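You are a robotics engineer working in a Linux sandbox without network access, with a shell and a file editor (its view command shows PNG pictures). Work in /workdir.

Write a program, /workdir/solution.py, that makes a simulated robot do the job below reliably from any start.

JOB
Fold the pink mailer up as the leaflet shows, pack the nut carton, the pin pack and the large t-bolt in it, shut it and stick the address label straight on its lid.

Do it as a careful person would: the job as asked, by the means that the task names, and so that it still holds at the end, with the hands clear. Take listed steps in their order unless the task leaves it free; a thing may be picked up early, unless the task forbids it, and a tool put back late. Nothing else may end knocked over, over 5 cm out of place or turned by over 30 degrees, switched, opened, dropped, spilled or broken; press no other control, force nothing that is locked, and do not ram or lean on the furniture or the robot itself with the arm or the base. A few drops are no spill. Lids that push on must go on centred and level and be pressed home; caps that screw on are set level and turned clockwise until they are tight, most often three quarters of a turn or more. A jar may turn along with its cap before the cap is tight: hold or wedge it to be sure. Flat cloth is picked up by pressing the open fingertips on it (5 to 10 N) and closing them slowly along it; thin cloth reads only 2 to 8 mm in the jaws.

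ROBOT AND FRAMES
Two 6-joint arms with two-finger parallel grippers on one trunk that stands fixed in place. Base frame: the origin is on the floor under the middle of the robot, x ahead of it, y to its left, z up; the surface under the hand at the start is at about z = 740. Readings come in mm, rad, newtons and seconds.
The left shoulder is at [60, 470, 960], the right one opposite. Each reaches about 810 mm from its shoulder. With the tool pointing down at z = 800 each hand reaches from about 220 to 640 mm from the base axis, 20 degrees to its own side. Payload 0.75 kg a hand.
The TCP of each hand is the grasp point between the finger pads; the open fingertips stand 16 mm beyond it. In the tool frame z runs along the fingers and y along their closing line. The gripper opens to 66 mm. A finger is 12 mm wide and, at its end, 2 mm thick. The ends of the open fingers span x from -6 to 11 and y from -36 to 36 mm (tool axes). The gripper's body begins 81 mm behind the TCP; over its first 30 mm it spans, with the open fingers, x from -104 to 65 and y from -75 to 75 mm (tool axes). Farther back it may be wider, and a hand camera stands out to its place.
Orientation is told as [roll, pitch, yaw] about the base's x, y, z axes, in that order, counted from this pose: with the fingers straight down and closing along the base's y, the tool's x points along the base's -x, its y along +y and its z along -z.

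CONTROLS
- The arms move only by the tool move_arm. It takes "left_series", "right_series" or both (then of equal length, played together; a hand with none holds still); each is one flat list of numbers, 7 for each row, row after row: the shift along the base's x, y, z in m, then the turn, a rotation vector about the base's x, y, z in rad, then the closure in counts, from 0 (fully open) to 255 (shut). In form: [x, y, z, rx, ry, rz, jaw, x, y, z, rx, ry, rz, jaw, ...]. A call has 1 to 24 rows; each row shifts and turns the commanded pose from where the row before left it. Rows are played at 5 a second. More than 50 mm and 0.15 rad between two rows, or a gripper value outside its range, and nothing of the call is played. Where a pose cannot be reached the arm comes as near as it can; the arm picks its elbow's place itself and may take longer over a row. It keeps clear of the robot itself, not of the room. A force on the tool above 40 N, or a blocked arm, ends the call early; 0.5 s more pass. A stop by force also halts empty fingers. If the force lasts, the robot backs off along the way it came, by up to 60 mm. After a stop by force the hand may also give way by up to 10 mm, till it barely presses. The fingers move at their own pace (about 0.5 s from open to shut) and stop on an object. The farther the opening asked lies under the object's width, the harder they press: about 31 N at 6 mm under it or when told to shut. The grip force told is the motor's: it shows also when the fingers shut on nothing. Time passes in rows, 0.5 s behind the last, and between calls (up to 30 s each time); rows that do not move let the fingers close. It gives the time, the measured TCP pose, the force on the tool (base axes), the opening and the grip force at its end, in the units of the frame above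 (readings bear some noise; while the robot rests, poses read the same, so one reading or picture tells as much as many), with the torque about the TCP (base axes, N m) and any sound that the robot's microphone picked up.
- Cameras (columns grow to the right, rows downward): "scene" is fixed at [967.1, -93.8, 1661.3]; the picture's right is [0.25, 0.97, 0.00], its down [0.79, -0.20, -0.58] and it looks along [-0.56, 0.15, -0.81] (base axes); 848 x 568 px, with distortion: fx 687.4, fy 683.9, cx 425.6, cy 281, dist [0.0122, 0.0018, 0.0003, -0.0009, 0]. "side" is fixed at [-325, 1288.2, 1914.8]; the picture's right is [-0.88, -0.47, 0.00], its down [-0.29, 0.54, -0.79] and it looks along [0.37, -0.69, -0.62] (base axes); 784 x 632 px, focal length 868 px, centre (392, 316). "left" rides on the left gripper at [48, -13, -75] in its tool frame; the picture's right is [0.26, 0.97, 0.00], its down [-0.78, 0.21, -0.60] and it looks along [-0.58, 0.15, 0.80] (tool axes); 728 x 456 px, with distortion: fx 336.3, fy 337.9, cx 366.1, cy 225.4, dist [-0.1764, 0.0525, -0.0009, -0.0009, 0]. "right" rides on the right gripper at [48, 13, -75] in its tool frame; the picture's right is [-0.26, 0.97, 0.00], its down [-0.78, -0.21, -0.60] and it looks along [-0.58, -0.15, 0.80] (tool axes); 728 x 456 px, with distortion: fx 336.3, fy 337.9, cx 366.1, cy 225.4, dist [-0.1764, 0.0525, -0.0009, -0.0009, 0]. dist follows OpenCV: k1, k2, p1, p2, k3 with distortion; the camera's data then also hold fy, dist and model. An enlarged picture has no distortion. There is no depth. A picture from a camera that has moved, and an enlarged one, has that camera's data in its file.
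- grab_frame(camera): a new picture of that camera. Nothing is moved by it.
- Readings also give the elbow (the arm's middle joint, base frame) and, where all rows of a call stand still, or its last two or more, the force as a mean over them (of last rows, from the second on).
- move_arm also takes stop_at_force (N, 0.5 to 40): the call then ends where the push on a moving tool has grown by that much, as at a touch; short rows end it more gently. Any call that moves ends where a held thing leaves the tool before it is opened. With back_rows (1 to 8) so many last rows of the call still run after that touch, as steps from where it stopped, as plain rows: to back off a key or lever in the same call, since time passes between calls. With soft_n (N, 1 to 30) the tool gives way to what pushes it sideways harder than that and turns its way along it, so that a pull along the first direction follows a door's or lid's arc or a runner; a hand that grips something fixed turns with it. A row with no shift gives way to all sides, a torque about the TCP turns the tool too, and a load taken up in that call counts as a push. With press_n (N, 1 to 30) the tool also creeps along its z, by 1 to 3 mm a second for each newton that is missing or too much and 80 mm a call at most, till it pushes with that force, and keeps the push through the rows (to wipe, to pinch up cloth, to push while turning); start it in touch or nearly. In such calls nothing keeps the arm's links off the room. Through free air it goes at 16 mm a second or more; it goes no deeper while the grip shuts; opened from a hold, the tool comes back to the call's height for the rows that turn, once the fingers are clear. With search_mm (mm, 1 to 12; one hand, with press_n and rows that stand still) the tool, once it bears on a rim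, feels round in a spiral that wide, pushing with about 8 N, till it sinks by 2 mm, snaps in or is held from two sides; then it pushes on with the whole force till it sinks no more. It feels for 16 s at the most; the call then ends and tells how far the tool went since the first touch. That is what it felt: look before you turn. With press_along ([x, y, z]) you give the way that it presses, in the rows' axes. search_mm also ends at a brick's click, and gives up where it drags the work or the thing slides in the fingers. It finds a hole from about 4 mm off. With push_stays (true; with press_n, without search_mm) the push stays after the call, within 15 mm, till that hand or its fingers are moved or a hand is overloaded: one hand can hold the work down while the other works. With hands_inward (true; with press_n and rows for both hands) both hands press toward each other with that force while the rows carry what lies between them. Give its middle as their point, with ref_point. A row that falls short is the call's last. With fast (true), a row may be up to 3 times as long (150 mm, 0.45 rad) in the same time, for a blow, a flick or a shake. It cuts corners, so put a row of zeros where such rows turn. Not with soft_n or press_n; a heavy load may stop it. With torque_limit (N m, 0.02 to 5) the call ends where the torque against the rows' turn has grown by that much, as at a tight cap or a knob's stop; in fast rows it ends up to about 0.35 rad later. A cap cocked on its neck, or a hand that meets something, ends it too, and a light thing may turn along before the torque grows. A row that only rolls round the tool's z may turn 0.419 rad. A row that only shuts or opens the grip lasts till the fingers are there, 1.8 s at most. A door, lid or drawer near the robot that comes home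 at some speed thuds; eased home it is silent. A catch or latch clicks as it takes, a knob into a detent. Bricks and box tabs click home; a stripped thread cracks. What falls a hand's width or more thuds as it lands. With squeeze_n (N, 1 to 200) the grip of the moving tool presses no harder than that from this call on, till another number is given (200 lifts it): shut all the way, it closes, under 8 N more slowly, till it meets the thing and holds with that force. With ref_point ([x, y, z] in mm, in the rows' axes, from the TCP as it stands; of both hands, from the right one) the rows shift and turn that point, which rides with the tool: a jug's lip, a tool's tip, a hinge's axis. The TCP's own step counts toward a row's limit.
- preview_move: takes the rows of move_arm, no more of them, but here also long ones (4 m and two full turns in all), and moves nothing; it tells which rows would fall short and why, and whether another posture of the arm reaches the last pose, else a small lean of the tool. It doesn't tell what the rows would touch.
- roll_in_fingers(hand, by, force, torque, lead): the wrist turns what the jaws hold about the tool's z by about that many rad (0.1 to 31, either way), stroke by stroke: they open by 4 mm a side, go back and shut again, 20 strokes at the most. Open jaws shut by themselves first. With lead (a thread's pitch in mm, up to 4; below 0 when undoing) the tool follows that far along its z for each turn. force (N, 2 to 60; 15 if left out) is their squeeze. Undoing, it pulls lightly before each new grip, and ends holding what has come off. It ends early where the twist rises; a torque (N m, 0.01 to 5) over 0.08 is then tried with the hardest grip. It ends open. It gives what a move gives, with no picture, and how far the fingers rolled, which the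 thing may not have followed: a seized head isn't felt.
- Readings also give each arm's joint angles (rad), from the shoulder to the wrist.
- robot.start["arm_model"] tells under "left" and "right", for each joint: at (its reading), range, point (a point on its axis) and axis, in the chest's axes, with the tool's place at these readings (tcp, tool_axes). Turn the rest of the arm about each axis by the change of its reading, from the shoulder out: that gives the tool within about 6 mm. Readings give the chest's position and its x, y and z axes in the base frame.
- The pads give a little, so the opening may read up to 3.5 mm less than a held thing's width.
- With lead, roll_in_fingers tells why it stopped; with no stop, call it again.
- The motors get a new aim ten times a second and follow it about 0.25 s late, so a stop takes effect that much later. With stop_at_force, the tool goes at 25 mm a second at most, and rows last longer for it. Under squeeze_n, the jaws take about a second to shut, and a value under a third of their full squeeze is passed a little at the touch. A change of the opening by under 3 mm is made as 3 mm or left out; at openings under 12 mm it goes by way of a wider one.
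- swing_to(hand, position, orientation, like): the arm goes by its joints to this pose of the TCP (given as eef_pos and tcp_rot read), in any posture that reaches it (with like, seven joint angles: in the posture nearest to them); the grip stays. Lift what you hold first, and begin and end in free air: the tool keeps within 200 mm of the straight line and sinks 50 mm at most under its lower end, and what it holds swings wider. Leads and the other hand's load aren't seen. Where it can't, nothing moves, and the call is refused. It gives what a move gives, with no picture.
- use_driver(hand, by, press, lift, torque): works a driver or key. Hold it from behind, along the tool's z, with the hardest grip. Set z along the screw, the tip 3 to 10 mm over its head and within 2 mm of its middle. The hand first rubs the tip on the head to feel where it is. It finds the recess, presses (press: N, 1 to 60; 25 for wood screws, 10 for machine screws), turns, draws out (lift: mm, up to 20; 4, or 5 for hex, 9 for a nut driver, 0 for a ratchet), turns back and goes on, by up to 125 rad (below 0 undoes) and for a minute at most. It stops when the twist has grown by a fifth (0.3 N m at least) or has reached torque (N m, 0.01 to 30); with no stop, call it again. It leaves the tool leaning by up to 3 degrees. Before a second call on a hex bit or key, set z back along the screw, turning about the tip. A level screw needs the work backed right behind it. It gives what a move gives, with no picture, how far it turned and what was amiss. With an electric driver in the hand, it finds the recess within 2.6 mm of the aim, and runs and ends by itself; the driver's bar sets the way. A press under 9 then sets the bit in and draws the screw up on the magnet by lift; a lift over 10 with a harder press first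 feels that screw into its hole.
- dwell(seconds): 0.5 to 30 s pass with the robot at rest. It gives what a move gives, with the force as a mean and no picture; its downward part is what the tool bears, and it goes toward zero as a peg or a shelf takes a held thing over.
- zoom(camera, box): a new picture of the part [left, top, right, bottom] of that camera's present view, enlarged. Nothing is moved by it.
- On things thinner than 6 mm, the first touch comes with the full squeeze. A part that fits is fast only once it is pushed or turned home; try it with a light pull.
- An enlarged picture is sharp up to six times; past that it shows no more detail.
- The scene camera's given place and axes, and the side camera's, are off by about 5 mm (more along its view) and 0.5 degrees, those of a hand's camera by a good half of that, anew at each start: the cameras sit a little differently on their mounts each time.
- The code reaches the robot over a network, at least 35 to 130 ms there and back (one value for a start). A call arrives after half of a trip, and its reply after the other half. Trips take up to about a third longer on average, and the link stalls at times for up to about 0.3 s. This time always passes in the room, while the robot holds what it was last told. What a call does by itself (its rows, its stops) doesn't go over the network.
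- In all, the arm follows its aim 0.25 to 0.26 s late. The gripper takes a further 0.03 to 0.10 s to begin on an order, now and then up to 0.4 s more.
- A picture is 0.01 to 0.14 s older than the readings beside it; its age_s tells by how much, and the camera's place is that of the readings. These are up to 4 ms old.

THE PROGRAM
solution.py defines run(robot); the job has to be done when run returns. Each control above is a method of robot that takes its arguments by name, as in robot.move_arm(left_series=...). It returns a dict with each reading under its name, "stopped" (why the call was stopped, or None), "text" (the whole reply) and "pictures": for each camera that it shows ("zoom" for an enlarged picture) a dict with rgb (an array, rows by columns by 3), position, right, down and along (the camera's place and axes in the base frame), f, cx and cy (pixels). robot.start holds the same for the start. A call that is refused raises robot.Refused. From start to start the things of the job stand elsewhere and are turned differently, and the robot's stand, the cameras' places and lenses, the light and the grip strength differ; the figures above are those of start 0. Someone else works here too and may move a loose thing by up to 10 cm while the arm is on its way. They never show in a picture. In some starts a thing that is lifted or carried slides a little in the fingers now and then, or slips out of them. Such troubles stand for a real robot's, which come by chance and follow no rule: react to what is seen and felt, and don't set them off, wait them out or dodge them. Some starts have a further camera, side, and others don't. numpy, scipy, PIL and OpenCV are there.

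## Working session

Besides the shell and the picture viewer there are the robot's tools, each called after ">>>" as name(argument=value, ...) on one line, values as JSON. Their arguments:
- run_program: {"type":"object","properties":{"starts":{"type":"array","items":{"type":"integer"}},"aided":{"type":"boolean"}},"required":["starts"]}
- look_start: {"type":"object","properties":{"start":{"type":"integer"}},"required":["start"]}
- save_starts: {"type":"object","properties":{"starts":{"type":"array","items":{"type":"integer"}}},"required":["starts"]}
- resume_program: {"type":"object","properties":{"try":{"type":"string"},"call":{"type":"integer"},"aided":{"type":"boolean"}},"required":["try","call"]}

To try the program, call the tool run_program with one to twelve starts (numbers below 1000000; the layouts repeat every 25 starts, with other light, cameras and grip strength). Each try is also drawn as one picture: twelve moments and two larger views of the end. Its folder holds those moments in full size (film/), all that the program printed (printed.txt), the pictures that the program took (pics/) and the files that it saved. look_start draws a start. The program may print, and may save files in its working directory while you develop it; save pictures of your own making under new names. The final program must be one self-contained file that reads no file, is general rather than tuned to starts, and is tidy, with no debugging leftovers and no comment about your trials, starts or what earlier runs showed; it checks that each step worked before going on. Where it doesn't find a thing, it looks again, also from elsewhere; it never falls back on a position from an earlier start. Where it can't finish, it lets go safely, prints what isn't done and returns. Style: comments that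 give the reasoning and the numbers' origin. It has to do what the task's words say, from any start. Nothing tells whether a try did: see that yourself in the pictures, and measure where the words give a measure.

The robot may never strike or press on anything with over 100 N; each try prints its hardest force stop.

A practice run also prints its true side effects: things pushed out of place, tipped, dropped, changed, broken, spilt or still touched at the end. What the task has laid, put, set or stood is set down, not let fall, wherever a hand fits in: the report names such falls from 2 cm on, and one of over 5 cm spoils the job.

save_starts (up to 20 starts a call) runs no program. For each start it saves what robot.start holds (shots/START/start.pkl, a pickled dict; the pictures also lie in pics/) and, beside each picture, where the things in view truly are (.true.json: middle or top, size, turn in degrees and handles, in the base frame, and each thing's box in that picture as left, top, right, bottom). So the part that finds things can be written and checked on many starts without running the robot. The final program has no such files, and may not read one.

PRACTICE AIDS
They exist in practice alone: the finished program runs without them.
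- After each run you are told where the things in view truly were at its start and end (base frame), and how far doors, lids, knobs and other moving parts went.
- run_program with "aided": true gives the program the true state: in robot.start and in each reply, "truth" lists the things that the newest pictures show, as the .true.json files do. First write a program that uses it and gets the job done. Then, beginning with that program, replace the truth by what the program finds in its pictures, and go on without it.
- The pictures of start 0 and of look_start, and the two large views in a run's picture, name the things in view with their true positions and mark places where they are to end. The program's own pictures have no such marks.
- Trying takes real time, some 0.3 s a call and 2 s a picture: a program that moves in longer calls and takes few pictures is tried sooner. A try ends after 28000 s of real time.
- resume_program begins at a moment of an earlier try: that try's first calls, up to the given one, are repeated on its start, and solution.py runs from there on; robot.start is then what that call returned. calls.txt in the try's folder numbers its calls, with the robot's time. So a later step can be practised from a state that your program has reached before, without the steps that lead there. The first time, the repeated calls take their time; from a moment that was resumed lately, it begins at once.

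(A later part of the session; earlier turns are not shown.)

```bash
cd /workdir; cat src/c_flat.py src/d_mailer.py src/e_plan.py
```

```text
# ---------------------------------------------------------------------------------------------
# The flat blank, and calibration of the arms on it.
# ---------------------------------------------------------------------------------------------
CARD = 1.6
CUT_EDGES = [
    [(-111.8, 10.5), (-111.8, 83.5)], [(-110, 83.7), (-108.8, 107), (-94.5, 132.7), (-60, 132.7)],
    [(-54.7, 128), (-54.7, 144)], [(-51.5, 144.5), (-48.3, 204.8), (-38, 204.8)], [(-18, 204.8), (18, 204.8)],
    [(38, 204.8), (48.3, 204.8), (51.5, 144.5)], [(54.7, 144), (54.7, 128)],
    [(60, 132.7), (94.5, 132.7), (108.8, 107), (110, 83.7)],
    [(113.5, 80), (116.5, 92), (124, 103.5), (134, 113), (145, 120.5), (157, 127.3), (193.7, 127.3), (211, 79)],
    [(216.5, 73.5), (246.5, 73.5), (255, 71.8), (262, 67), (266.8, 60), (268.5, 51.5), (268.5, 0)]]


def edge_points(lines, step=3.0):
    points, normals = [], []
    for line in lines:
        for a, b in zip(np.array(line, float), np.array(line[1:], float)):
            length = np.linalg.norm(b - a)
            t = (b - a) / length
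            for s in np.linspace(2, length - 2, max(2, int(length / step))):
                points.append(np.r_[a + t * s, 0])
                normals.append(vec(-t[1], t[0], 0))
    mirror = vec(1, -1, 1)
    return np.vstack([points, points * mirror]), np.vstack([normals, normals * mirror])


OUTLINE, OUTWARD = edge_points(CUT_EDGES)


class Frame:
    """A level frame on the table."""

    def __init__(self, x, y, yaw, z=TABLE):
        self.origin, self.yaw, self.axes = vec(x, y, z), yaw, about_z(yaw)

    def __call__(self, *point):
        return self.origin + np.asarray(point[0] if len(point) == 1 else point, float) @ self.axes.T

    def way(self, *direction):
        return np.asarray(direction[0] if len(direction) == 1 else direction, float) @ self.axes.T

    def local(self, point):
        return (np.asarray(point, float) - self.origin) @ self.axes


def pinkness(rgb):
    f = cv2.GaussianBlur(rgb.astype(np.float32), (0, 0), 0.8)
    r, g, b = f[..., 0], f[..., 1], f[..., 2]
    return 3 * (b - g + 0.25 * (r - g)) / (r + g + b + 40), f.mean(2)


def find_edges(camera, pink, light, points, outward, reach):
    px = camera.project(points)
    t = camera.project(points + np.cross(UP, outward)) - px
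    n = np.column_stack([-t[:, 1], t[:, 0]]) / np.linalg.norm(t, axis=1)[:, None]
    n *= np.sign(((camera.project(points + outward) - px) * n).sum(1))[:, None]
    s = np.arange(-reach - 3, reach + 3.01, 0.5)
    lines = px[:, None] + s[None, :, None] * n[:, None]
    a, l = sample(pink, lines), sample(light, lines)
    drop = a[:, 4:-8] - a[:, 8:-4]
    hidden = np.minimum(l[:, :-12], l[:, 12:]) < 0.45 * np.maximum(l[:, :-12], l[:, 12:])
    drop = np.where(np.isnan(drop) | hidden | ~(a[:, :-12] > 0.02) | ~(a[:, 12:] < 0.02), 0, drop)
    i, k = drop.argmax(1).clip(1, drop.shape[1] - 2), np.arange(len(px))
    y0, y1, y2 = drop[k, i - 1], drop[k, i], drop[k, i + 1]
    off = s[6:-6][i] + 0.5 * np.clip(0.5 * (y0 - y2) / np.minimum(y0 - 2 * y1 + y2, -1e-9), -1, 1)
    found = y1 > 0.08
    return points[found], (px + off[:, None] * n)[found], n[found]


def camera_from_blank(camera, blank):
    pink, light = pinkness(camera.rgb)
    points, outward = blank(OUTLINE + CARD * UP), blank.way(OUTWARD)
    x = np.zeros(6)
    for reach in (40, 26, 12, 6, 4, 3):
        view = camera.nudged(x)
        seen = view.shows(points)
        if seen.sum() < 40:
            return None
        p, px, n = find_edges(view, pink, light, points[seen], outward[seen], reach)
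        if len(p) < 40:
            return None
        fit = least_squares(lambda x: np.r_[((camera.nudged(x).project(p) - px) * n).sum(1), x[:3] / 20, x[3:] / 0.08],
                            x, loss='cauchy', f_scale=max(reach / 6, 0.5), x_scale=[1] * 3 + [0.004] * 3)
        x = fit.x
    hits = (np.abs(fit.fun[:-6]) < 1).sum()
    if hits < 100:
        return None
    spread = np.linalg.inv(fit.jac.T @ fit.jac) * 0.3 ** 2 + np.diag([0.3 ** 2] * 3 + [0.001 ** 2] * 3)
    return camera.nudged(x), np.linalg.cholesky(np.linalg.inv(spread)).T


ERROR_SPREAD = np.r_[rad([2, 0.5, 0.5, 5, 2, 4]), 8, 8, 3, 3, 3, 4, rad([0.4] * 3)]


def fit_arms(rig, views, blank):
    """views: (hand, state, camera as read, camera found, weights)"""
    def apply(x):
        for i, arm in enumerate(rig.arms.values()):
            arm.offsets, arm.shift, arm.mount = np.split(x[15 * i:15 * i + 15] * ERROR_SPREAD, [6, 9])
        return Frame(blank.origin[0] + 20 * x[30], blank.origin[1] + 20 * x[31], blank.yaw + 0.1 * x[32])

    def misfit(x):
        moved, out = apply(x), []
        spin = moved.axes @ blank.axes.T
        for hand, state, told, found, weights in views:
            camera = rig[hand].true_camera(told, state)
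            out.append(weights @ np.r_[camera.place - moved(blank.local(found.place)),
                                       turn_of(camera.axes @ (spin @ found.axes).T)])
        return np.r_[np.ravel(out), x]

    fit = least_squares(misfit, np.zeros(33), loss='soft_l1', f_scale=2)
    return apply(fit.x), np.linalg.norm(fit.fun[:-33].reshape(-1, 6), axis=1)



# ---------------------------------------------------------------------------------------------
# The mailer as a tree of flat panels, measured on pictures of the blank. u points from the middle
# of the base to the lid, v to the left. An angle is 0 where a panel lies flat with its parent.
# ---------------------------------------------------------------------------------------------
def mirrored(half):
    return half + [(u, -v) for u, v in half[::-1]]


def make_panels():
    """name: (parent, point on the crease, direction from the crease outward, outline)"""
    panels = {
        'base': (None, (0, 0), (1, 0), mirrored([(-53.5, 85.5), (53.5, 85.5)])),
        'front': ('base', (-53.5, 0), (-1, 0), mirrored([(-101.3, 0.1), (-104.4, 7.4), (-111.8, 10.5), (-111.8, 83.7),
                                                         (-53.5, 83.7)])),
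        'back': ('base', (53.5, 0), (1, 0), mirrored([(53.5, 83.7), (111.5, 83.7)])),
        'lid': ('back', (111.5, 0), (1, 0), mirrored([(111.5, 77.5), (215.5, 77.5)])),
        'flap': ('lid', (215.5, 0), (1, 0), mirrored([(215.5, 73.5), (246.5, 73.5), (255, 71.8), (262, 67),
                                                      (266.8, 60), (268.5, 51.5)]))}
    ear = [(56, 83.7), (56, 128.7), (60, 132.7), (94.5, 132.7), (108.8, 107), (110, 83.7)]
    for side, s in SIDE.items():
        for name, parent, u, v, outline in (
                ('front ear', 'front', -78, 83.7, [(-u, v) for u, v in ear]),
                ('back ear', 'back', 78, 83.7, ear),
                ('outer', 'base', 0, 85.5, [(-54.7, 85.5), (-54.7, 143), (54.7, 143), (54.7, 85.5)]),
                ('top', side + ' outer', 0, 143, [(-52, 143), (-51.5, 148), (51.5, 148), (52, 143)]),
                ('inner', side + ' top', 0, 148, [(-51.5, 148), (-48.3, 204.8), (48.3, 204.8), (51.5, 148)]),
                ('wing', 'lid', 175, 77.5, [(113, 77.5), (113.5, 80), (116.5, 92), (124, 103.5), (134, 113),
                                            (145, 120.5), (157, 127.3), (193.7, 127.3), (211.5, 77.5)])):
            panels[f'{side} {name}'] = (parent, (u, s * v), (0, s), [(u, s * v) for u, v in outline])
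    return panels


PANELS = make_panels()


def family(name):
    """A panel and all that hang on it."""
    return [name] + [kin for child, panel in PANELS.items() if panel[0] == name for kin in family(child)]


def along_lines(corners, step, closed=True):
    corners = np.asarray(corners, float)
    ends = zip(corners, np.roll(corners, -1, 0) if closed else corners[1:])
    return np.vstack([np.linspace(a, b, int(np.linalg.norm(b - a) / step) + 1, endpoint=False) for a, b in ends])


def flat(points):
    """Places (u, v) on the blank as points in the middle of the card's thickness."""
    points = np.asarray(points, float)
    return np.concatenate([points, np.full(points.shape[:-1] + (1,), CARD / 2)], -1)


RIMS = {name: flat(along_lines(panel[3], 12)) for name, panel in PANELS.items()}


class Mailer:
    def __init__(self, frame, angles=None):
        self.frame = frame
        self.angles = dict(angles or dict.fromkeys(PANELS, 0.0))

    def bent(self, changes):
        return Mailer(self.frame, {**self.angles, **changes})

    def placing(self, name):
        """Rotation and shift that take a panel from the flat blank to where it is."""
        parent, point, out, _ = PANELS[name]
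        if parent is None:
            return self.frame.axes, self.frame.origin
        axes, origin = self.placing(parent)
        bend = turn(np.cross(vec(*out, 0), UP) * rad(self.angles[name]))
        return axes @ bend, origin + axes @ (flat(point) - bend @ flat(point))

    def point(self, name, points):
        axes, origin = self.placing(name)
        return origin + np.asarray(points, float) @ axes.T

    def cloud(self, leave_out=()):
        """Points on the rims of the panels, as far as they stand up from the table."""
        points = np.vstack([self.point(name, RIMS[name]) for name in PANELS if name not in leave_out])
        return points[points[:, 2] > TABLE + 5]


# ---------------------------------------------------------------------------------------------
# Keeping clear. The hand is a set of solids measured on pictures of it, in the tool's x, its y and
# the distance behind the fingertips. Everything else is a cloud of points.
# ---------------------------------------------------------------------------------------------
HAND_BLOCKS = np.array([[(-25, -75, 87), (22, 75, 115)],  # rail
                        [(20, -25, 87), (64, 25, 110)],  # camera
                        [(-116, -23, 104), (-25, 23, 155)],  # bracket opposite the camera
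                        [(-38, -36, 115), (36, 36, 245)]], float)  # wrist
FOREARM_RADIUS = 38.0
# The plate that the arms stand on overhangs the table up to x = 170.
PLATE = np.array([(x, y, z) for x, z in ((170, 775), (170, 803), (170, 833), (140, 833), (105, 833), (70, 833))
                  for y in range(-590, 591, 20)], float)


def finger_size(depth):
    return np.minimum(5.5 + 0.36 * depth, 28), np.minimum(1.5 + 0.45 * depth, 26)


def block_rims(low, high, step):
    (x0, y0, z0), (x1, y1, z1) = low, high
    ring = along_lines([(x0, y0), (x0, y1), (x1, y1), (x1, y0)], step)
    return np.vstack([np.column_stack([ring, np.full(len(ring), z)]) for z in np.linspace(z0, z1, int((z1 - z0) / 35) + 2)])


BODY_POINTS = np.vstack([block_rims(*block, 26) for block in HAND_BLOCKS])


def opening_at(jaw):
    return 66 * (1 - jaw / 255)


def hand_points(way):
    half = opening_at(way.jaw) / 2
    fingers = [(i * finger_size(d)[0], j * (half + finger_size(d)[1]), d)
               for d in (0, 14, 28, 42, 56, 70) for i in (-1, 0, 1) for j in (-1, 1)]
    return way.tip + (np.vstack([fingers, BODY_POINTS]) * (1, 1, -1)) @ way.axes.T


def hand_gap(way, points, fingers=True):
    """The least distance from the hand to the points; below 0 where one lies inside it."""
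    p = (points - way.tip) @ way.axes * (1, 1, -1)
    p = p[(np.abs(p - (-26, 0, 122)) < (140, 125, 175)).all(1)]
    if not len(p):
        return 50.0
    out = np.maximum(HAND_BLOCKS[:, None, 0] - p, p - HAND_BLOCKS[:, None, 1])
    gap = (np.linalg.norm(out.clip(0), axis=2) + out.max(2).clip(max=0)).min()
    if fingers:
        wide, thick = finger_size(p[:, 2])
        gap = min(gap, np.max([0.94 * (np.abs(p[:, 0]) - wide), -p[:, 2], p[:, 2] - 88,
                               0.91 * (np.abs(p[:, 1]) - opening_at(way.jaw) / 2 - thick)], 0).min())
    return min(gap, 50.0)


class Posed:
    """An arm at a waypoint."""

    def __init__(self, arm, way, q):
        self.way, self.q = way, q
        elbow, wrist = chain(arm.hand, q + arm.offsets)[:2]
        self.forearm = np.linspace(wrist, elbow, 9) + arm.shift
        self.points = hand_points(way)

    def gap_to(self, points, fingers=True):
        if not len(points):
            return 50.0
        return min(hand_gap(self.way, points, fingers), cdist(self.forearm, points).min() - FOREARM_RADIUS)

    def gap_to_arm(self, other):
        if cdist(self.points[::7], other.points[::7]).min() > 110:
            return 50.0
        return min(self.gap_to(other.points), other.gap_to(self.points),
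                   cdist(self.forearm, other.forearm).min() - 2 * FOREARM_RADIUS)


def posed_now(arm):
    return Posed(arm, Way(*arm.pose(), arm.goal.jaw), arm.q)


def lack(have, want):
    """0 where there is as much as wanted, 1 where there is none; it goes on rising from there."""
    return (max(want - have, 0) / want) ** 2


def follow(arm, ways):
    """The arm at each of the waypoints, and a cost for the worst posture; None where it cannot follow."""
    path, cost = [], 0.0
    for way in ways:
        q = arm.joints_for(way.tip, way.axes, path[-1] if path else None)
        if q is None or (q < JOINT_MIN + 0.08).any() or (q > JOINT_MAX - 0.08).any():
            return None
        # A straight wrist or elbow makes the joints race.
        cost = max(cost, 6 * lack(q[4], 0.55) + 6 * lack(q[2] - 0.25, 0.55) + 0.05 * q[3] ** 2 + 0.01 * q[5] ** 2)
        path.append(q)
    return [Posed(arm, way, q) for way, q in zip(ways, path)], cost


class Choice:
    def __init__(self, cost, option, poses):
        self.cost, self.option, self.poses = cost, option, poses


def choices(rig, hand, options, stroke, card=(), others=(), count=1, limit=6.0):
    """The cheapest of the options (cost, option) for a stroke, given as stroke(option) -> waypoints.
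    Cost is added for a poor posture and for coming near the table, the things on it, the given
    points of card and the given poses of the other arm."""
    best, arm = [], rig[hand]
    for cost, option in sorted(options, key=lambda o: o[0]):
        if cost >= limit:
            break
        followed = follow(arm, stroke(option))
        if followed is None:
            continue
        poses, posture = followed
        cost += posture
        if cost < limit:
            cost += 8 * lack(min(p.points[36:, 2].min() for p in poses) - TABLE, 15)
            cost += 8 * lack(min(p.gap_to(rig.room) for p in poses), 15)
        if cost < limit and len(card):
            cost += 2 * lack(min(p.gap_to(card) for p in poses), 8)
        if cost < limit and others:
            cost += 8 * lack(min(p.gap_to_arm(o) for p in poses[::-1] for o in others), 25)
        if cost < limit:
            best = sorted(best + [Choice(cost, option, poses)], key=lambda c: c.cost)[:count]
            limit = best[-1].cost if len(best) == count else limit
    return best


def choose(*arguments, **named):
    return next(iter(choices(*arguments, **named)), None)


def choose_pair(firsts, second, what, limit=6.0):
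    """The cheapest pair of one of the choices for one hand and second(choice, limit) for the other."""
    best = None
    for first in firsts:
        partner = second(first, limit - first.cost) if first.cost < limit - 0.2 else None
        if partner:
            best, limit = (first, partner), first.cost + partner.cost
    if best is None:
        raise Trouble(f'the hands cannot get at the {what}')
    print('plan', what, *[(np.round(np.hstack(c.option), 2).tolist(), round(float(c.cost), 2)) for c in best])
    return best


def other_hand(hand):
    return 'left' if hand == 'right' else 'right'


def home(arm):
    """Out of the way: high up on its own side."""
    tip = vec(340, 300 * SIDE[arm.hand], 985)
    axes = about_z(-0.54 * SIDE[arm.hand]) @ DOWN_TOOL
    return arm.joints_for(tip, axes)


def travel(rig, hand, q, jaw=None, card=()):
    """Goes to the joint angles q through free air: straight in the joints where that is clear, else
    by way of higher places."""
    arm, other = rig[hand], posed_now(rig[other_hand(hand)])
    jaw = arm.goal.jaw if jaw is None else jaw
    start = arm.joints_for(arm.goal.tip, arm.goal.axes, arm.q)
    start = arm.q if start is None else start

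    def raised(q, by):
        tip, axes = arm.pose(q)
        for inward in (0.3, 0.7, 1.2):
            up = arm.joints_for(tip + by * (UP + inward * unit((shoulder(hand) - tip) * (0.3, 1, 0))), axes, q)
            if up is not None and (up > JOINT_MIN + 0.05).all() and (up < JOINT_MAX - 0.05).all():
                return up
        return q

    def poses_on(corners):
        poses = []
        for a, b in zip(corners, corners[1:]):
            (p0, a0), (p1, a1) = arm.pose(a), arm.pose(b)
            count = int(max(np.linalg.norm(p1 - p0) / 30, (np.abs(b - a) * (19, 19, 14, 9, 9, 9)).max())) + 1
            poses += [Posed(arm, Way(*arm.pose(x), jaw), x) for x in np.linspace(a, b, count + 1)[1:]]
        return poses

    def gaps(p):
        return vec(p.points[:, 2].min() - TABLE, p.gap_to(rig.room), p.gap_to_arm(other) - 10, p.gap_to(card) + 8)

    wanted = np.minimum(20, np.minimum(*[gaps(Posed(arm, Way(*arm.pose(x), jaw), x)) for x in (start, q)]) - 2)
    routes = [[], [raised(start, 50), raised(q, 50)], [raised(start, 120), raised(q, 120)],
              [raised(start, 100), home(arm), raised(q, 100)], [raised(start, 190), raised(q, 190)]]
    best = None
    for route in routes:
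        poses = poses_on([start, *route, q])
        spare = min((gaps(p) - wanted).min() for p in poses)
        if best is None or spare > best[0]:
            best = spare, poses
        if spare >= 0:
            break
    if best[0] < -12:
        raise Trouble(f'there is no clear way for the {hand} hand')
    rig.move({hand: [p.way for p in best[1]]}, step=48, firm=True)


def go_home(rig, hand, card=()):
    q = home(rig[hand])
    if np.abs(q - rig[hand].q).max() > 0.1:
        travel(rig, hand, q, card=card)
```

```bash
cd /workdir; cat src/f_fold.py
```

```text
# ---------------------------------------------------------------------------------------------
# Folding.
# ---------------------------------------------------------------------------------------------
def leaning_axes(lean, closing):
    """Tool axes with the hand's body leaning over by the level vector `lean` (its length in rad)."""
    return tool_axes(-turn(np.cross(UP, lean)) @ UP, closing)


def axes_across(closing, sideways, flip):
    """Tool axes for fingers that close exactly along `closing` and point as far down as that lets
    them, then swung by `sideways` about that line. flip (+1 or -1) is one of the two ways round."""
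    closing = unit(closing)
    level = unit(np.cross(UP, closing))
    return tool_axes(np.cross(level, closing) * np.cos(sideways) - level * np.sin(sideways), flip * closing)


def finger_way(point, axes, finger, opening, order=None, push=(0, 0, 0)):
    """The waypoint that sets the lower corner of one fingertip (+1 or -1 along the tool's y) at a point."""
    corner = axes[:, 1] * finger * opening / 2 - axes[:, 0] * 5.5 * np.clip(axes[2, 0] / 0.05, -1, 1)
    return Way(point - corner, axes, jaw_for(opening if order is None else order), push, np.cross(corner, push))


def pair_way(first, second, sideways, flip, order=None, push=(0, 0, 0)):
    """The waypoint that sets the two fingertips at two points."""
    opening = np.linalg.norm(first - second)
    return Way((first + second) / 2, axes_across(first - second, sideways, flip),
               jaw_for(opening if order is None else order), push)


def backed_off(way, by):
    return Way(way.tip + by * UP, way.axes, way.jaw)


def swings(most, step=0.2):
    """Options (cost, (sideways, flip)) for axes_across; upright is cheapest."""
    return [(s * s, (s, flip)) for s in np.arange(-most, most + 0.01, step) for flip in (1, -1)]


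class Press:
    """Holds the mailer by pressing shut fingertips on one of the spots (u, v) of the flat card."""
    force = 20

    def __init__(self, mailer, spots):
        self.mailer, self.spots, self.touched = mailer, spots, []

    def options(self):
        return [(0.15 * i + 0.6 * lean ** 2 + 0.2 * bearing ** 2, (spot, lean, bearing, yaw))
                for i, spot in enumerate(self.spots) for lean in (0.15, 0.35, 0.55, 0.75)
                for bearing in (-0.9, -0.45, 0, 0.45, 0.9) for yaw in np.arange(8) * np.pi / 4]

    def stroke(self, hand, option):
        spot, lean, bearing, yaw = option
        point = self.mailer.frame(*spot, CARD)
        toward = about_z(bearing) @ unit((shoulder(hand) - point) * (1, 1, 0))
        way = finger_way(point, leaning_axes(lean * toward, about_z(yaw) @ toward), 0, 0)
        return [backed_off(way, 40), way]

    def take(self, rig, hand, way):
        rig.move({hand: backed_off(way, 6)}, step=15)
        rig.settle([hand], 2.5, 1)
        rig.move({hand: [way, Way(push=-self.force * UP)]}, step=4, free=False, rest=1)

    def release(self, rig, hand):
        way = rig[hand].goal
        rig.move({hand: [Way(), backed_off(way, 8)]}, step=4, free=False)
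        rig.move({hand: backed_off(way, 40)})


class Pinch:
    """Holds the mailer by pinching a standing panel at one of the spots (u, v) and pressing it down."""
    force = 12

    def __init__(self, mailer, name, spots, opening=30):
        self.mailer, self.name, self.spots, self.opening = mailer, name, spots, opening
        self.touched = [name]

    def options(self):
        return [(0.15 * i + 0.6 * cost, (spot, swing)) for i, spot in enumerate(self.spots) for cost, swing in swings(0.8)]

    def stroke(self, hand, option):
        spot, swing = option
        normal = self.mailer.placing(self.name)[0][:, 2]
        way = Way(self.mailer.point(self.name, flat(spot)), axes_across(normal, *swing), jaw_for(self.opening))
        return [Way(way.tip - back * way.axes[:, 2], way.axes, way.jaw) for back in (55, 36, 18, 0)]

    def take(self, rig, hand, way):
        rig.move({hand: way}, step=12, squeeze_n=30)
        rig.settle([hand], 1.5, 2)
        rig.move({hand: [Way(jaw=SHUT)] * 6 + [Way(push=-self.force * UP)]}, free=False, rest=1)

    def release(self, rig, hand):
        way = rig[hand].goal
        rig.move({hand: [Way(), Way(), Way(jaw=jaw_for(self.opening))]}, free=False, rest=2)
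        rig.move({hand: Way(way.tip - 55 * way.axes[:, 2])}, step=15)


def with_holder(rig, hand, mailer, name, options, stroke, hold, angles):
    """Plans a stroke that takes a panel through the given angles, sets the other hand on the mailer,
    brings this one to the stroke's start and gives the option that was chosen."""
    card, holder = mailer.cloud(), other_hand(hand)
    swept = np.vstack([mailer.bent({name: a}).cloud(hold.touched) for a in angles])

    def partner(work, limit):
        return choose(rig, holder, hold.options(), lambda o: hold.stroke(holder, o), swept, work.poses, limit=limit)

    work, grip = choose_pair(choices(rig, hand, options, stroke, mailer.cloud(family(name) + hold.touched), count=8),
                             partner, name)
    if min(p.gap_to_arm(posed_now(rig[hand])) for p in grip.poses) < 30:
        go_home(rig, hand, card)
    travel(rig, holder, grip.poses[0].q, grip.poses[0].way.jaw, card)
    hold.take(rig, holder, grip.poses[-1].way)
    travel(rig, hand, work.poses[0].q, work.poses[0].way.jaw, card)
    return work.option


class Crease:
    """Places in the plane across a crease that lies on the table, at a distance `along` it."""

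    def __init__(self, mailer, name, along=0.0):
        _, point, out, _ = PANELS[name]
        self.out = mailer.frame.way(*out, 0)
        self.line = np.cross(UP, self.out)
        self.origin = mailer.frame(flat(point)) + along * self.line

    def ray(self, angle):
        return self.out * np.cos(rad(angle)) + UP * np.sin(rad(angle))

    def at(self, angle, radius):
        return self.origin + radius * self.ray(angle)


def pinch_lift(rig, mailer, name, length, places, behind, end, squeeze):
    """Raises a panel that lies flat. One finger presses the card down just behind the crease, the
    other closes on the cut edge, and the hand rolls over the first with the edge stuck to the second."""
    press = 1.8 * squeeze * -UP

    def ways(option):
        along, (sideways, flip) = option
        crease = Crease(mailer, name, along)
        pivot = crease.at(0, -behind) + CARD / 2 * UP

        def way(tilt, opening, order=None, push=(0, 0, 0)):
            return finger_way(pivot, axes_across(crease.ray(tilt), sideways, flip), -flip, opening, order, push)

        # The outer finger stands a card's thickness lower, and bears 4 N.
        tilt, order = -np.degrees(CARD / 66), length + behind - 15
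        rest, standing, closed = way(tilt, 66), way(tilt, 66, 66, press), way(tilt, length + behind, order, press)
        for w in standing, closed:
            w.push, w.twist = w.push - 4 * UP, w.twist + np.cross(33 * crease.out, -4 * UP)
        lift = []
        for angle in np.r_[0, 2, np.arange(5, end + 1, 5)]:
            edge = crease.at(angle, length) - pivot
            tilt, span = np.degrees(np.arctan2(edge[2], edge @ crease.out)) - 0.7, np.linalg.norm(edge)
            lift.append(way(tilt, span, order, press))
        release = [way(tilt, span + 4, None, press)] * 3 + [way(tilt, span + 4), backed_off(way(tilt, span + 4), 12)]
        return [backed_off(rest, 45), backed_off(rest, 5)], [rest, standing], [closed] * 5, lift, release

    def stroke(option):
        land, down, _, lift, release = ways(option)
        return [land[0], down[0], lift[len(lift) // 2], release[-1]]

    options = [(0.1 * i + cost, (along, swing)) for i, along in enumerate(places) for cost, swing in swings(0.6)]
    card = mailer.cloud()
    plans = {hand: choose(rig, hand, options, stroke, mailer.cloud(leave_out=[name])) for hand in SIDE}
    hand = min(SIDE, key=lambda h: plans[h].cost if plans[h] else np.inf)
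    if not plans[hand]:
        raise Trouble(f'the hands cannot get at the {name}')
    print('plan lift', name, hand, plans[hand].option, round(plans[hand].cost, 2))
    go_home(rig, other_hand(hand), card)
    land, down, close, lift, release = ways(plans[hand].option)
    travel(rig, hand, plans[hand].poses[0].q, OPEN, card)
    rig.move({hand: land[1]}, step=12, squeeze_n=squeeze)
    rig.settle([hand])
    rig.move({hand: down}, step=3, free=False, rest=1)
    rig.move({hand: close}, free=False)
    print('   closed', err(rig, hand), rig.reply[hand + '_gripper_force'])
    rig.move({hand: lift}, step=4, free=False, rest=5)
    DBG(rig, 'lift ' + name)
    rig.move({hand: release}, step=6, free=False)
    rig.move({hand: backed_off(release[-1], 60)})


def sweep(rig, hand, mailer, name, places, hold, path, angles, turn_at, seconds):
    """Pushes a raised panel over with the inner face of the trailing finger. path(crease) gives
    (place of that fingertip, opening, lean of the hand, push)."""
    def ways(option):
        along, (sideways, flip) = option
        crease = Crease(mailer, name, along)
        return [finger_way(point, axes_across(crease.ray(-lean), sideways, flip), flip, opening, push=push)
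                for point, opening, lean, push in path(crease)]

    def stroke(option):
        way = ways(option)
        return [backed_off(way[0], 45), *way[::3], backed_off(way[-1], 30)]

    options = [(0.1 * i + 2 * cost, (along, swing)) for i, along in enumerate(places) for cost, swing in swings(0.6)]
    way = ways(with_holder(rig, hand, mailer, name, options, stroke, hold, angles))
    rig.move({hand: way[0]}, step=12)
    rig.settle([hand], 1.5, 2)
    STEP(rig, hand, way[1:turn_at], name, step=12, free=False)
    if seconds:
        rig.robot.dwell(seconds=seconds)
    rig.move({hand: way[turn_at:]}, step=16, free=False)
    rig.move({hand: backed_off(way[-1], 45)})
    hold.release(rig, other_hand(hand))


def fold_over(rig, hand, mailer, name, length, places, spots, end, seconds, inset=12):
    """Folds a raised panel right over, since a crease keeps only about half of its bend."""
    start = mailer.angles[name]
    depth = min(inset, length * np.sin(rad(start)) - 3)

    def path(crease):
        yield crease.at(start, length) - depth * UP + 7 * crease.out, 66, 10, np.zeros(3)
        for a in np.linspace(start, 90, 9):
            yield (crease.at(a, length) - np.interp(a, (start, 70), (depth, inset)) * UP, np.interp(a, (50, 90), (66, 30)),
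                   np.interp(a, (50, 90), (10, 3)), -np.interp(a, (30, 70), (4, 1)) * crease.out)
        for a in np.linspace(100, end, 8):
            yield (crease.at(a, length - inset) + np.interp(a, (120, 180), (0, CARD * 1.5)) * UP, 24, 3,
                   np.interp(a, (160, 178), (length / 25, 4)) * crease.ray(a + 90))
        for a in np.linspace(end, 75, 6):
            yield crease.at(a, length - inset) + CARD * 1.5 * UP, np.interp(a, (75, 110), (36, 24)), 3, np.zeros(3)

    sweep(rig, hand, mailer, name, places, Press(mailer, spots), path, np.linspace(start, end, 5), 18, seconds)


def fold_front_ear(rig, hand, mailer):
    """One finger stays outside the standing front wall while the other swings round the corner and
    pinches the ear against the wall's inside."""
    s, name = SIDE[hand], hand + ' front ear'
    mailer = mailer.bent({'front': 82})

    def place(inward, beyond):
        return mailer.point('front', (-53.5 - 31, s * (83.7 + beyond), CARD / 2 + inward))

    behind = 40 * np.sin(rad(min(mailer.angles[name], 0))) - 23
    pairs = [((behind, 30), (-22, -32)), ((0, 30), (-20, -28)), ((18, 22), (-16, -26)), ((28, 6), (-12, -26)),
             ((27, -11), (-7, -26)), ((17, -23), (-3, -26)), ((8, -26), (-1, -26))]

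    def ways(option):
        lean, flip = option
        level = [pair_way(place(*a), place(*b), 0, flip) for a, b in pairs]
        return [Way(w.tip, turn(np.cross(UP, lean * mailer.frame.way(0, s, 0))) @ w.axes, w.jaw) for w in level]

    def stroke(option):
        way = ways(option)
        return [backed_off(way[0], 45), *way[::2], backed_off(way[-1], 45)]

    hold = Pinch(mailer.bent({'front': 80}), 'front', [(-88, -v * s) for v in (45, 30, 60)])
    way = ways(with_holder(rig, hand, mailer, name, [(lean, (lean, flip)) for lean in (0, 0.15) for flip in (1, -1)], stroke,
                           hold, (0, 90)))
    rig.move({hand: way[0]}, step=15, squeeze_n=20)
    STEP(rig, hand, way[1:] + [Way(jaw=SHUT)] * 5, name, step=14, free=False)
    rig.move({hand: way[-1:1:-1]}, step=16, free=False)
    rig.move({hand: backed_off(way[2], 45)})
    hold.release(rig, other_hand(hand))


def raise_side(rig, hand, mailer):
    """Takes a side wall up and begins its roll, so that it stays at about half a right angle."""
    start = mailer.angles[hand + ' top'] + mailer.angles[hand + ' inner']

    def path(crease):
        def on_inner(outer, fold, length):
            return crease.at(outer, 57.5) + 5 * crease.ray(outer + fold / 2) + length * crease.ray(outer + fold)

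        yield on_inner(0, start, 57) - 12 * UP + 7 * crease.out, 66, 10, np.zeros(3)
        for outer, fold, depth in ((0, start, 12), (8, start + 6, 14), (16, start + 12, 18), (24, start + 18, 24), (34, 90 - 44, 34)):
            yield on_inner(outer, fold, 57) - depth * UP, 66, 10, -2 * crease.out
        for outer in (45, 55, 65, 75, 85, 92):
            yield crease.at(outer, 57.5) + np.interp(outer, (45, 65), (5, -8)) * UP, 66, 5, -2 * crease.out
        for outer in (80, 60, 40, 25):
            yield crease.at(outer, 57.5) + (90 - outer) * 0.35 * (crease.out + UP), 66, 5, np.zeros(3)

    sweep(rig, hand, mailer, hand + ' outer', (12,), Press(mailer, [(15, -45 * SIDE[hand]), (15, -20 * SIDE[hand])]), path, (0, 45, 90), 12, 6)
```

```bash
cd /workdir; cat src/z_dev.py build.sh mock.py last.sh e18.py e16.py; cat e5.py
```

```text
import pickle, time, copy
np.set_printoptions(precision=1, suppress=True, linewidth=170)
class Spy:
    """dev wrapper: counts calls, keeps pictures, prints events"""
    def __init__(s, robot):
        s._r=robot; s.start=robot.start; s.Refused=robot.Refused; s.n=0; s.log=[]; s.truth={}; s.t=0; s.tag=''; s.quiet=False
        s._truth(robot.start)
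    def _truth(s,r):
        for t in r.get('truth') or []: s.truth[t['name'].replace('pink mailer ','')]=dict(t,call=s.n)
    def __getattr__(s,name):
        f=getattr(s._r,name)
        def g(**k):
            r=f(**k); s.n+=1; s._truth(r); s.t=r.get('time_s',s.t); s.last=r
            for l in r['text'].split('\n'):
                if any(x in l for x in('short','stopped','sound','hear','click','thud','slip','left the')) and name!='preview_move': print('   ! call',s.n,l[:150])
            return r
        return g
def dev_state(rig,**more):
    return dict(arms={h:{k:(dict(v.__dict__) if isinstance(v,Way) else v) for k,v in a.__dict__.items()} for h,a in rig.arms.items()},**more)
def checkpoint(rig,name,**more):
    spy=rig.robot; print('== checkpoint',name,'call',spy.n,'t',spy.t)
    pickle.dump(dev_state(rig,n=spy.n,v=1,**more),open('cp_%s.pkl'%name,'wb'))
def restore(rig,st):
    for h,d in st['arms'].items():
        for k,v in d.items():
            if k=='goal': w=Way(); w.__dict__.update(v); v=w
            setattr(rig[h],k,v)
    rig.robot.n=st['n']
    for a in rig.arms.values(): a.goal.tip=a.pose(a.aim-a.drag*a.play)[0] if st.get('v',0)==0 else a.goal.tip
def true_frame(spy):
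    m=spy.truth['pink mailer']; return Frame(*m['centre'][:2],rad(m['yaw']+90))
def err(rig,h):
    a=rig[h]; p,R=a.pose(); return '%s dP %s dR %.1f F %s op %.1f'%(h[0],p-a.goal.tip,np.degrees(np.linalg.norm(turn_of(R@a.goal.axes.T))),a.force,a.opening)
def snap(rig,name,point,mm=130,cams=('scene',)):
    if rig.robot.start.get('mock'): return
    spy=rig.robot
    for cam in cams:
        if cam in SIDE: rgb=spy.grab_frame(camera=cam)['pictures'][cam]['rgb']
        else:
            c=Camera(CAMS[cam]); u=c.project(point); h=mm*c.focal[0]/((point-c.place)@c.axes[:,2]); H,W=c.rgb.shape[:2]; w=h*W/H
            l=np.clip(u[0]-w,0,W-2*w);t=np.clip(u[1]-h,0,H-2*h)
            rgb=spy.zoom(camera=cam,box=[int(x) for x in(l,t,l+2*w,t+2*h)])['pictures']['zoom']['rgb']
        cv2.imwrite('s_%03d_%s_%s.jpg'%(spy.n,name,cam),rgb[...,::-1])
CAMS={}
def angles(spy,fresh=3):
    ab=lambda n:n.replace('right ','R').replace('left ','L').replace(' wall','').replace('wall ','').replace('front','F').replace('back','B').replace(' ear','ear').replace('lid wing','wing')
    m=spy.truth['pink mailer']
    return 'box %s yaw %d tilt %s | '%(m['centre'],m['yaw']+90,m['tilt'])+' '.join('%s=%d'%(ab(n),t['now']) for n,t in sorted(spy.truth.items()) if 'now' in t and t['call']>spy.n-fresh and abs(t['now'])>1.5)
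def leaning(hand,tip,lean,swing=0.,roll=0.):
    d=tip-shoulder(hand)
    return about_z(np.arctan2(d[1],d[0]))@about_x(swing)@about_y(-lean)@DOWN_TOOL@about_z(roll)
def begin(robot):
    robot=Spy(robot); rig=Rig(robot); restore(rig,STATE); CAMS.update(STATE['cams'])
    return robot,rig,Frame(*STATE['B'])

STATES={}; EXTRA={}
_move=Rig.move
def _logged(rig,*a,**k):
    STATES[rig.robot.n]=pickle.dumps(dev_state(rig,n=rig.robot.n,v=1,**{**{k:v for k,v in (STATE or {}).items() if k in('B','cams')},**EXTRA})); STATES['rig']=rig
    return _move(rig,*a,**k)
Rig.move=_logged
def dev(f):
    def run(robot):
        try: f(robot)
        finally:
            rig=STATES.pop('rig',None)
            if rig:
                STATES[rig.robot.n]=pickle.dumps(dev_state(rig,n=rig.robot.n,v=1,**{**{k:v for k,v in (STATE or {}).items() if k in('B','cams')},**EXTRA}))
                pickle.dump(STATES,open('states.pkl','wb')); print('last call',rig.robot.n)
    return run

TN={'front':'front wall','back':'back wall','lid':'lid','flap':'tuck flap'}
for _s in SIDE: TN.update({_s+' front ear':_s+' front ear',_s+' back ear':_s+' back ear',_s+' outer':_s+' outer wall',_s+' top':_s+' wall top',_s+' inner':_s+' inner wall',_s+' wing':_s+' lid wing'})
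def true_mailer(spy,old=None):
    A=dict(old.angles) if old else dict.fromkeys(PANELS,0.)
    for k,n in TN.items():
        if n in spy.truth: A[k]=spy.truth[n]['now']
    m=spy.truth['pink mailer']; return Mailer(Frame(*m['centre'][:2],rad(m['yaw']+90)),A)
def DBG(rig,name,mm=150,cams=('scene',),at=(0,0,30)):
    spy=rig.robot; snap(rig,name.replace(' ','-'),true_frame(spy)(*at),mm,cams); print('  ',spy.n,name,angles(spy,len(cams)),'|',*[err(rig,h) for h in SIDE if rig[h].goal.tip[2]<TABLE+170 and VERB[0]])
def dev_room(rig):
    T=rig.robot.truth; pts=[PLATE]
    if 'address label' in T:
        t=T['address label']; F=Frame(*t['centre'][:2],rad(t['yaw'])); pts.append(F(block_rims((-60,-40,0),(60,102,76),15)))
    rig.room=np.vstack(pts)

def calib_scene(rig,B):
    if rig.robot.start.get('mock'): return
    c=rig.look('scene'); f=camera_from_blank(c,B)[0]; EXTRA['scene']=(f.place-c.place,f.axes@c.axes.T)
def scene_cam(rig,point=None,mm=260):
    spy=rig.robot; d,R=EXTRA.get('scene') or STATE['scene']; EXTRA['scene']=(d,R)
    if point is None: c=rig.look('scene')
    else:
        c=Camera(CAMS['scene']); u=c.project(point); h=mm*c.focal[0]/((point-c.place)@c.axes[:,2]); H,W=c.rgb.shape[:2]; w=h*W/H
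        l=np.clip(u[0]-w,0,W-2*w);t=np.clip(u[1]-h,0,H-2*h)
        c=Camera(spy.zoom(camera='scene',box=[int(x) for x in(l,t,l+2*w,t+2*h)])['pictures']['zoom'])
    return c.at(c.place+d,R@c.axes)
def survey_flat(rig,B,name='sv'):
    if rig.robot.start.get('mock'): return B
    cam=scene_cam(rig,B(50,0,0),200); pink,light=pinkness(cam.rgb); x=vec(*B.origin[:2],B.yaw)
    cv2.imwrite('s_%03d_%s.jpg'%(rig.robot.n,name),cam.rgb[...,::-1])
    for reach in(24,12,6,3):
        F=Frame(*x); P=F(OUTLINE+CARD*UP); ok=cam.shows(P); p,px,n=find_edges(cam,pink,light,P[ok],F.way(OUTWARD)[ok],reach); L=F.local(p)
        f=least_squares(lambda x:((cam.project(Frame(*x)(L))-px)*n).sum(1),x,loss='cauchy',f_scale=max(reach/6,.5),x_scale=[1,1,.01]); x=f.x
    print('   survey',x[:2],'%.2f'%np.degrees(x[2]),'hits',(abs(f.fun)<1).sum(),'|',angles(rig.robot,1)); EXTRA['B']=tuple(x); return Frame(*x)

NSTEP=[2]
def STEP(rig,hand,ways,name,n=None,**k):
    """dev: play the ways in parts, with a picture and the true angles after each"""
    for part in np.array_split(np.arange(len(ways)),n or NSTEP[0]):
        rig.move({hand:[ways[i] for i in part]},**k); DBG(rig,name)
def refresh(rig,M,name='sv',home=True):
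    if home:
        for h in SIDE: go_home(rig,h,M.cloud())
    B=survey_flat(rig,M.frame,name)
    if rig.robot.start.get('mock'): return M
    all_truth(rig)
    M=Mailer(B,true_mailer(rig.robot,M).angles); EXTRA['angles']=M.angles; return M
def resume(robot):
    robot,rig,B=begin(robot); robot.grab_frame(camera='scene'); dev_room(rig)
    if 'scene' not in STATE: calib_scene(rig,B)
    else: EXTRA['scene']=STATE['scene']
    M=Mailer(B,STATE.get('angles')); EXTRA['angles']=M.angles
    return robot,rig,M
VERB=[1]
def all_truth(rig):
    """dev: zoom on parts so that the truth lists every panel"""
    spy=rig.robot; B=true_frame(spy)
    for p in((-60,0,30),(150,0,30)):
        c=Camera(CAMS['scene']); u=c.project(B(*p)); H,W=c.rgb.shape[:2]
        spy.zoom(camera='scene',box=[int(x) for x in np.clip((u[0]-75,u[1]-50,u[0]+75,u[1]+50),0,(W,H,W,H))])
#!/bin/bash
# build.sh exp.py [checkpoint.pkl | TRY CALL]
cd /workdir; cat src/[a-y]_*.py src/z_dev.py > solution.py
if [ -n "$3" ]; then python3 -c "
import base64,sys,pickle,glob
S=pickle.load(open(glob.glob('runs/$2*/states.pkl')[0],'rb'))
if $3 not in S: print('have',sorted(S),file=sys.stderr)
print('import base64\nSTATE=pickle.loads(base64.b64decode(%r))'%base64.b64encode(S[$3]))" >> solution.py
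elif [ -n "$2" ]; then python3 -c "
import base64,sys,pickle
b=open('$2','rb').read();print('import base64\nSTATE=pickle.loads(base64.b64decode(%r))'%base64.b64encode(b));print('call',pickle.loads(b)['n'],file=sys.stderr)" >> solution.py; else echo "STATE=None" >> solution.py; fi
cat $1 >> solution.py; echo "run=dev(run)" >> solution.py; python3 -m py_compile solution.py
"""kinematic dry run of solution.py: python3 mock.py [start]"""
import sys,pickle,runpy,json,glob,os,time,numpy as np
s=int(sys.argv[1]) if len(sys.argv)>1 else 0
os.makedirs('/tmp/mock',exist_ok=True);os.chdir('/tmp/mock')
G=runpy.run_path('/workdir/solution.py');globals().update({k:G[k] for k in('forward','inverse','turn','Rotation','DOWN_TOOL','SIDE')})
class Robot:
    Refused=RuntimeError
    def __init__(r):
        r.start=pickle.load(open(f'/workdir/shots/{s}/start.pkl','rb'));r.start['mock']=True
        r.start['truth']=[t for f in glob.glob(f'/workdir/shots/{s}/pics/*.true.json') for t in json.load(open(f))['things']]
        r.q={h:np.delete(r.start[h+'_joint angles'],2) for h in SIDE};r.op={h:66 for h in SIDE};r.t=0
        if G['STATE']: r.q={h:G['STATE']['arms'][h]['aim'] for h in SIDE}
    def reply(r,**k):
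        d=dict(text='',stopped=None,time_s=r.t,pictures={},**{})
        for h in SIDE:
            p,R=forward(h,r.q[h]);d.update({h+'_eef_pos':p,h+'_tcp_rot':Rotation.from_matrix(R@DOWN_TOOL).as_euler('xyz'),h+'_joint angles':np.insert(r.q[h],2,0),h+'_opening':r.op[h],h+'_contact_force':np.zeros(3),h+'_torque':np.zeros(3),h+'_gripper_force':0})
        d.update(k);return d
    def move_arm(r,**k):
        for h in SIDE:
            if h+'_series' in k:
                rows=np.reshape(k[h+'_series'],(-1,7));assert len(rows)<=24
                for w in rows:
                    assert np.linalg.norm(w[:3])<=.05 and np.linalg.norm(w[3:6])<=.15 and 0<=w[6]<=255,w
                    p,R=forward(h,r.q[h]);r.q[h]=inverse(h,p+w[:3]*1e3,turn(w[3:6])@R,r.q[h]);r.op[h]=66*(1-w[6]/255)
        r.t+=.2*len(rows)+.7;return r.reply()
    def grab_frame(r,camera): return r.reply(pictures={camera:r.start['pictures'][camera]})
    def zoom(r,camera,box): return r.reply(pictures={'zoom':r.start['pictures'][camera]})
    def dwell(r,seconds): return r.reply()
t=time.time();G['run'](Robot());print('cpu',round(time.time()-t,1))
#!/bin/bash
# last.sh [cols] [width] [glob] : montage of the snaps of the last run
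cd /workdir; d=$(ls -d runs/* | tail -1); echo $d
python3 montage.py v/a.png ${1:-4} ${2:-480} $d/s_${3:-*}.jpg
NSTEP[0]=1
def run(robot):
    robot,rig,M=resume(robot)
    def after(guess):
        nonlocal M
        M=refresh(rig,M.bent(guess)); print('== call',robot.n,'t',robot.t,guess)
    fold_front_ear(rig,'right',M);after({'right front ear':92})
    for h,s in SIDE.items():
        n=h+' back ear'
        pinch_lift(rig,M,n,49,(0,),12,35,9);after({n:15})
        fold_over(rig,h,M,n,49,(0,),[(80,-20*s),(30,-20*s),(30,-50*s)],178,0.5,inset=10);after({n:92})
    for h,s in SIDE.items():
        n=h+' inner'
        pinch_lift(rig,M,n,56.8,(0,),5.5,50,10);after({n:22})
NSTEP[0]=1
def run(robot):
    robot,rig,M=resume(robot); mock=robot.start.get('mock')
    def after(guess):
        nonlocal M
        M=refresh(rig,M.bent(guess)); print('== call',robot.n,'t',robot.t,guess)
    pinch_lift(rig,M,'front',58.3,(-40,40),3.5,45,12);after({'front':17})
    fold_over(rig,'left',M,'front',58.3,(-35,-55),[(22,-20),(22,-50)],143,8);after({'front':85})
    for h,s in SIDE.items():
        fold_front_ear(rig,h,M);after({h+' front ear':92})
    for h,s in SIDE.items():
        n=h+' back ear'
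        pinch_lift(rig,M,n,49,(0,),12,45,9);after({n:18})
        fold_over(rig,h,M,n,49,(0,),[(80,-20*s),(30,-20*s),(30,-50*s)],178,0,inset=10);after({n:92})
def leaning(hand,tip,lean,swing=0.,roll=0.):
    d=tip-shoulder(hand)
    return about_z(np.arctan2(d[1],d[0]))@about_x(swing)@about_y(-lean)@DOWN_TOOL@about_z(roll)
def calibrate(rig,blank):
    views=[]
    for hand,s in SIDE.items():
        for (u,v,z),lean,swing,roll in[((-40,130,230),.1,0,-.6),((-60,110,150),.45,.3,-.9),((-40,40,140),.35,-.3,0.),((60,100,130),.1,.25,.7),((20,190,130),.55,-.1,.2),((-30,120,210),-.1,-.2,-.3)]:
            tip=blank(u,v*s,z); R=leaning(hand,tip,lean,swing*s,roll*s)
            while True:
                q=rig[hand].joints_for(tip,R)
                if q is not None and q[2]>.55: break
                tip=tip+10*unit(shoulder(hand)-tip)
            rig.move({hand:Way(tip,R,OPEN)},step=35,rest=1)
            arm=rig[hand]; print(err(rig,hand),q)
            told=Camera(rig.robot.grab_frame(camera=hand)['pictures'][hand])
            o=camera_from_blank(told,blank)
            if o: views.append((hand,(arm.q,arm.tcp,arm.tcp_axes),told,*o))
        tip=vec(300,330*s,950); rig.move({hand:Way(tip,leaning(hand,tip,0.),OPEN)},step=35)
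    blank,mis=fit_arms(rig,views,blank)
    print(mis,blank.origin,np.degrees(blank.yaw))
    for a in rig.arms.values():
        a.goal=Way(*a.pose(),a.goal.jaw); print(np.degrees(a.offsets),a.shift,a.mount[:3],np.degrees(a.mount[3:]))
    return blank
def run(robot):
    robot=Spy(robot); rig=Rig(robot); CAMS.update(robot.start['pictures'])
    B=calibrate(rig,true_frame(robot))
    checkpoint(rig,'cal',B=(*B.origin[:2],B.yaw),cams={k:dict(v,rgb=np.zeros(v['rgb'].shape[:2]+(0,),'u1')) for k,v in CAMS.items()})
    data=[]
    for h,s in SIDE.items():
        a=rig[h]; tip=B(0,20*s,0); R=leaning(h,tip,.4)
        rig.move({h:Way(tip+30*UP,R,SHUT)}); print(err(rig,h)); rig.settle([h]); print(err(rig,h))
        for z in(10,5,3,1.6):
            rig.move({h:Way(tip+z*UP)},step=5,rest=1,free=z>4); print(z,err(rig,h))
        ra=unit((tip-shoulder(h))*[1,1,0]); la=np.cross(UP,ra)
        for F in([0,0,-3],[0,0,-6],[0,0,-10],[0,0,-15],[0,0,-20],[0,0,-15],[0,0,-10]):
            rig.move({h:Way(push=F)},rest=2,free=False); print(F,err(rig,h),((a.aim-a.q)*1e3).round(0))
            data.append((h,a.q,a.aim.copy(),a.force,robot.last[h+'_torque']))
        for d in(ra,la):
          for f in(1,2,0,-1,-2,0):
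            rig.move({h:Way(push=d*f-15*UP)},rest=2,free=False); print(d*f,err(rig,h),((a.aim-a.q)*1e3).round(0))
            data.append((h,a.q,a.aim.copy(),a.force,robot.last[h+'_torque']))
        rig.move({h:Way(tip+60*UP)});print(err(rig,h))
        tip=vec(300,330*s,950); rig.move({h:Way(tip,leaning(h,tip,0.),OPEN)},step=35)
    pickle.dump(data,open('data.pkl','wb'))
```

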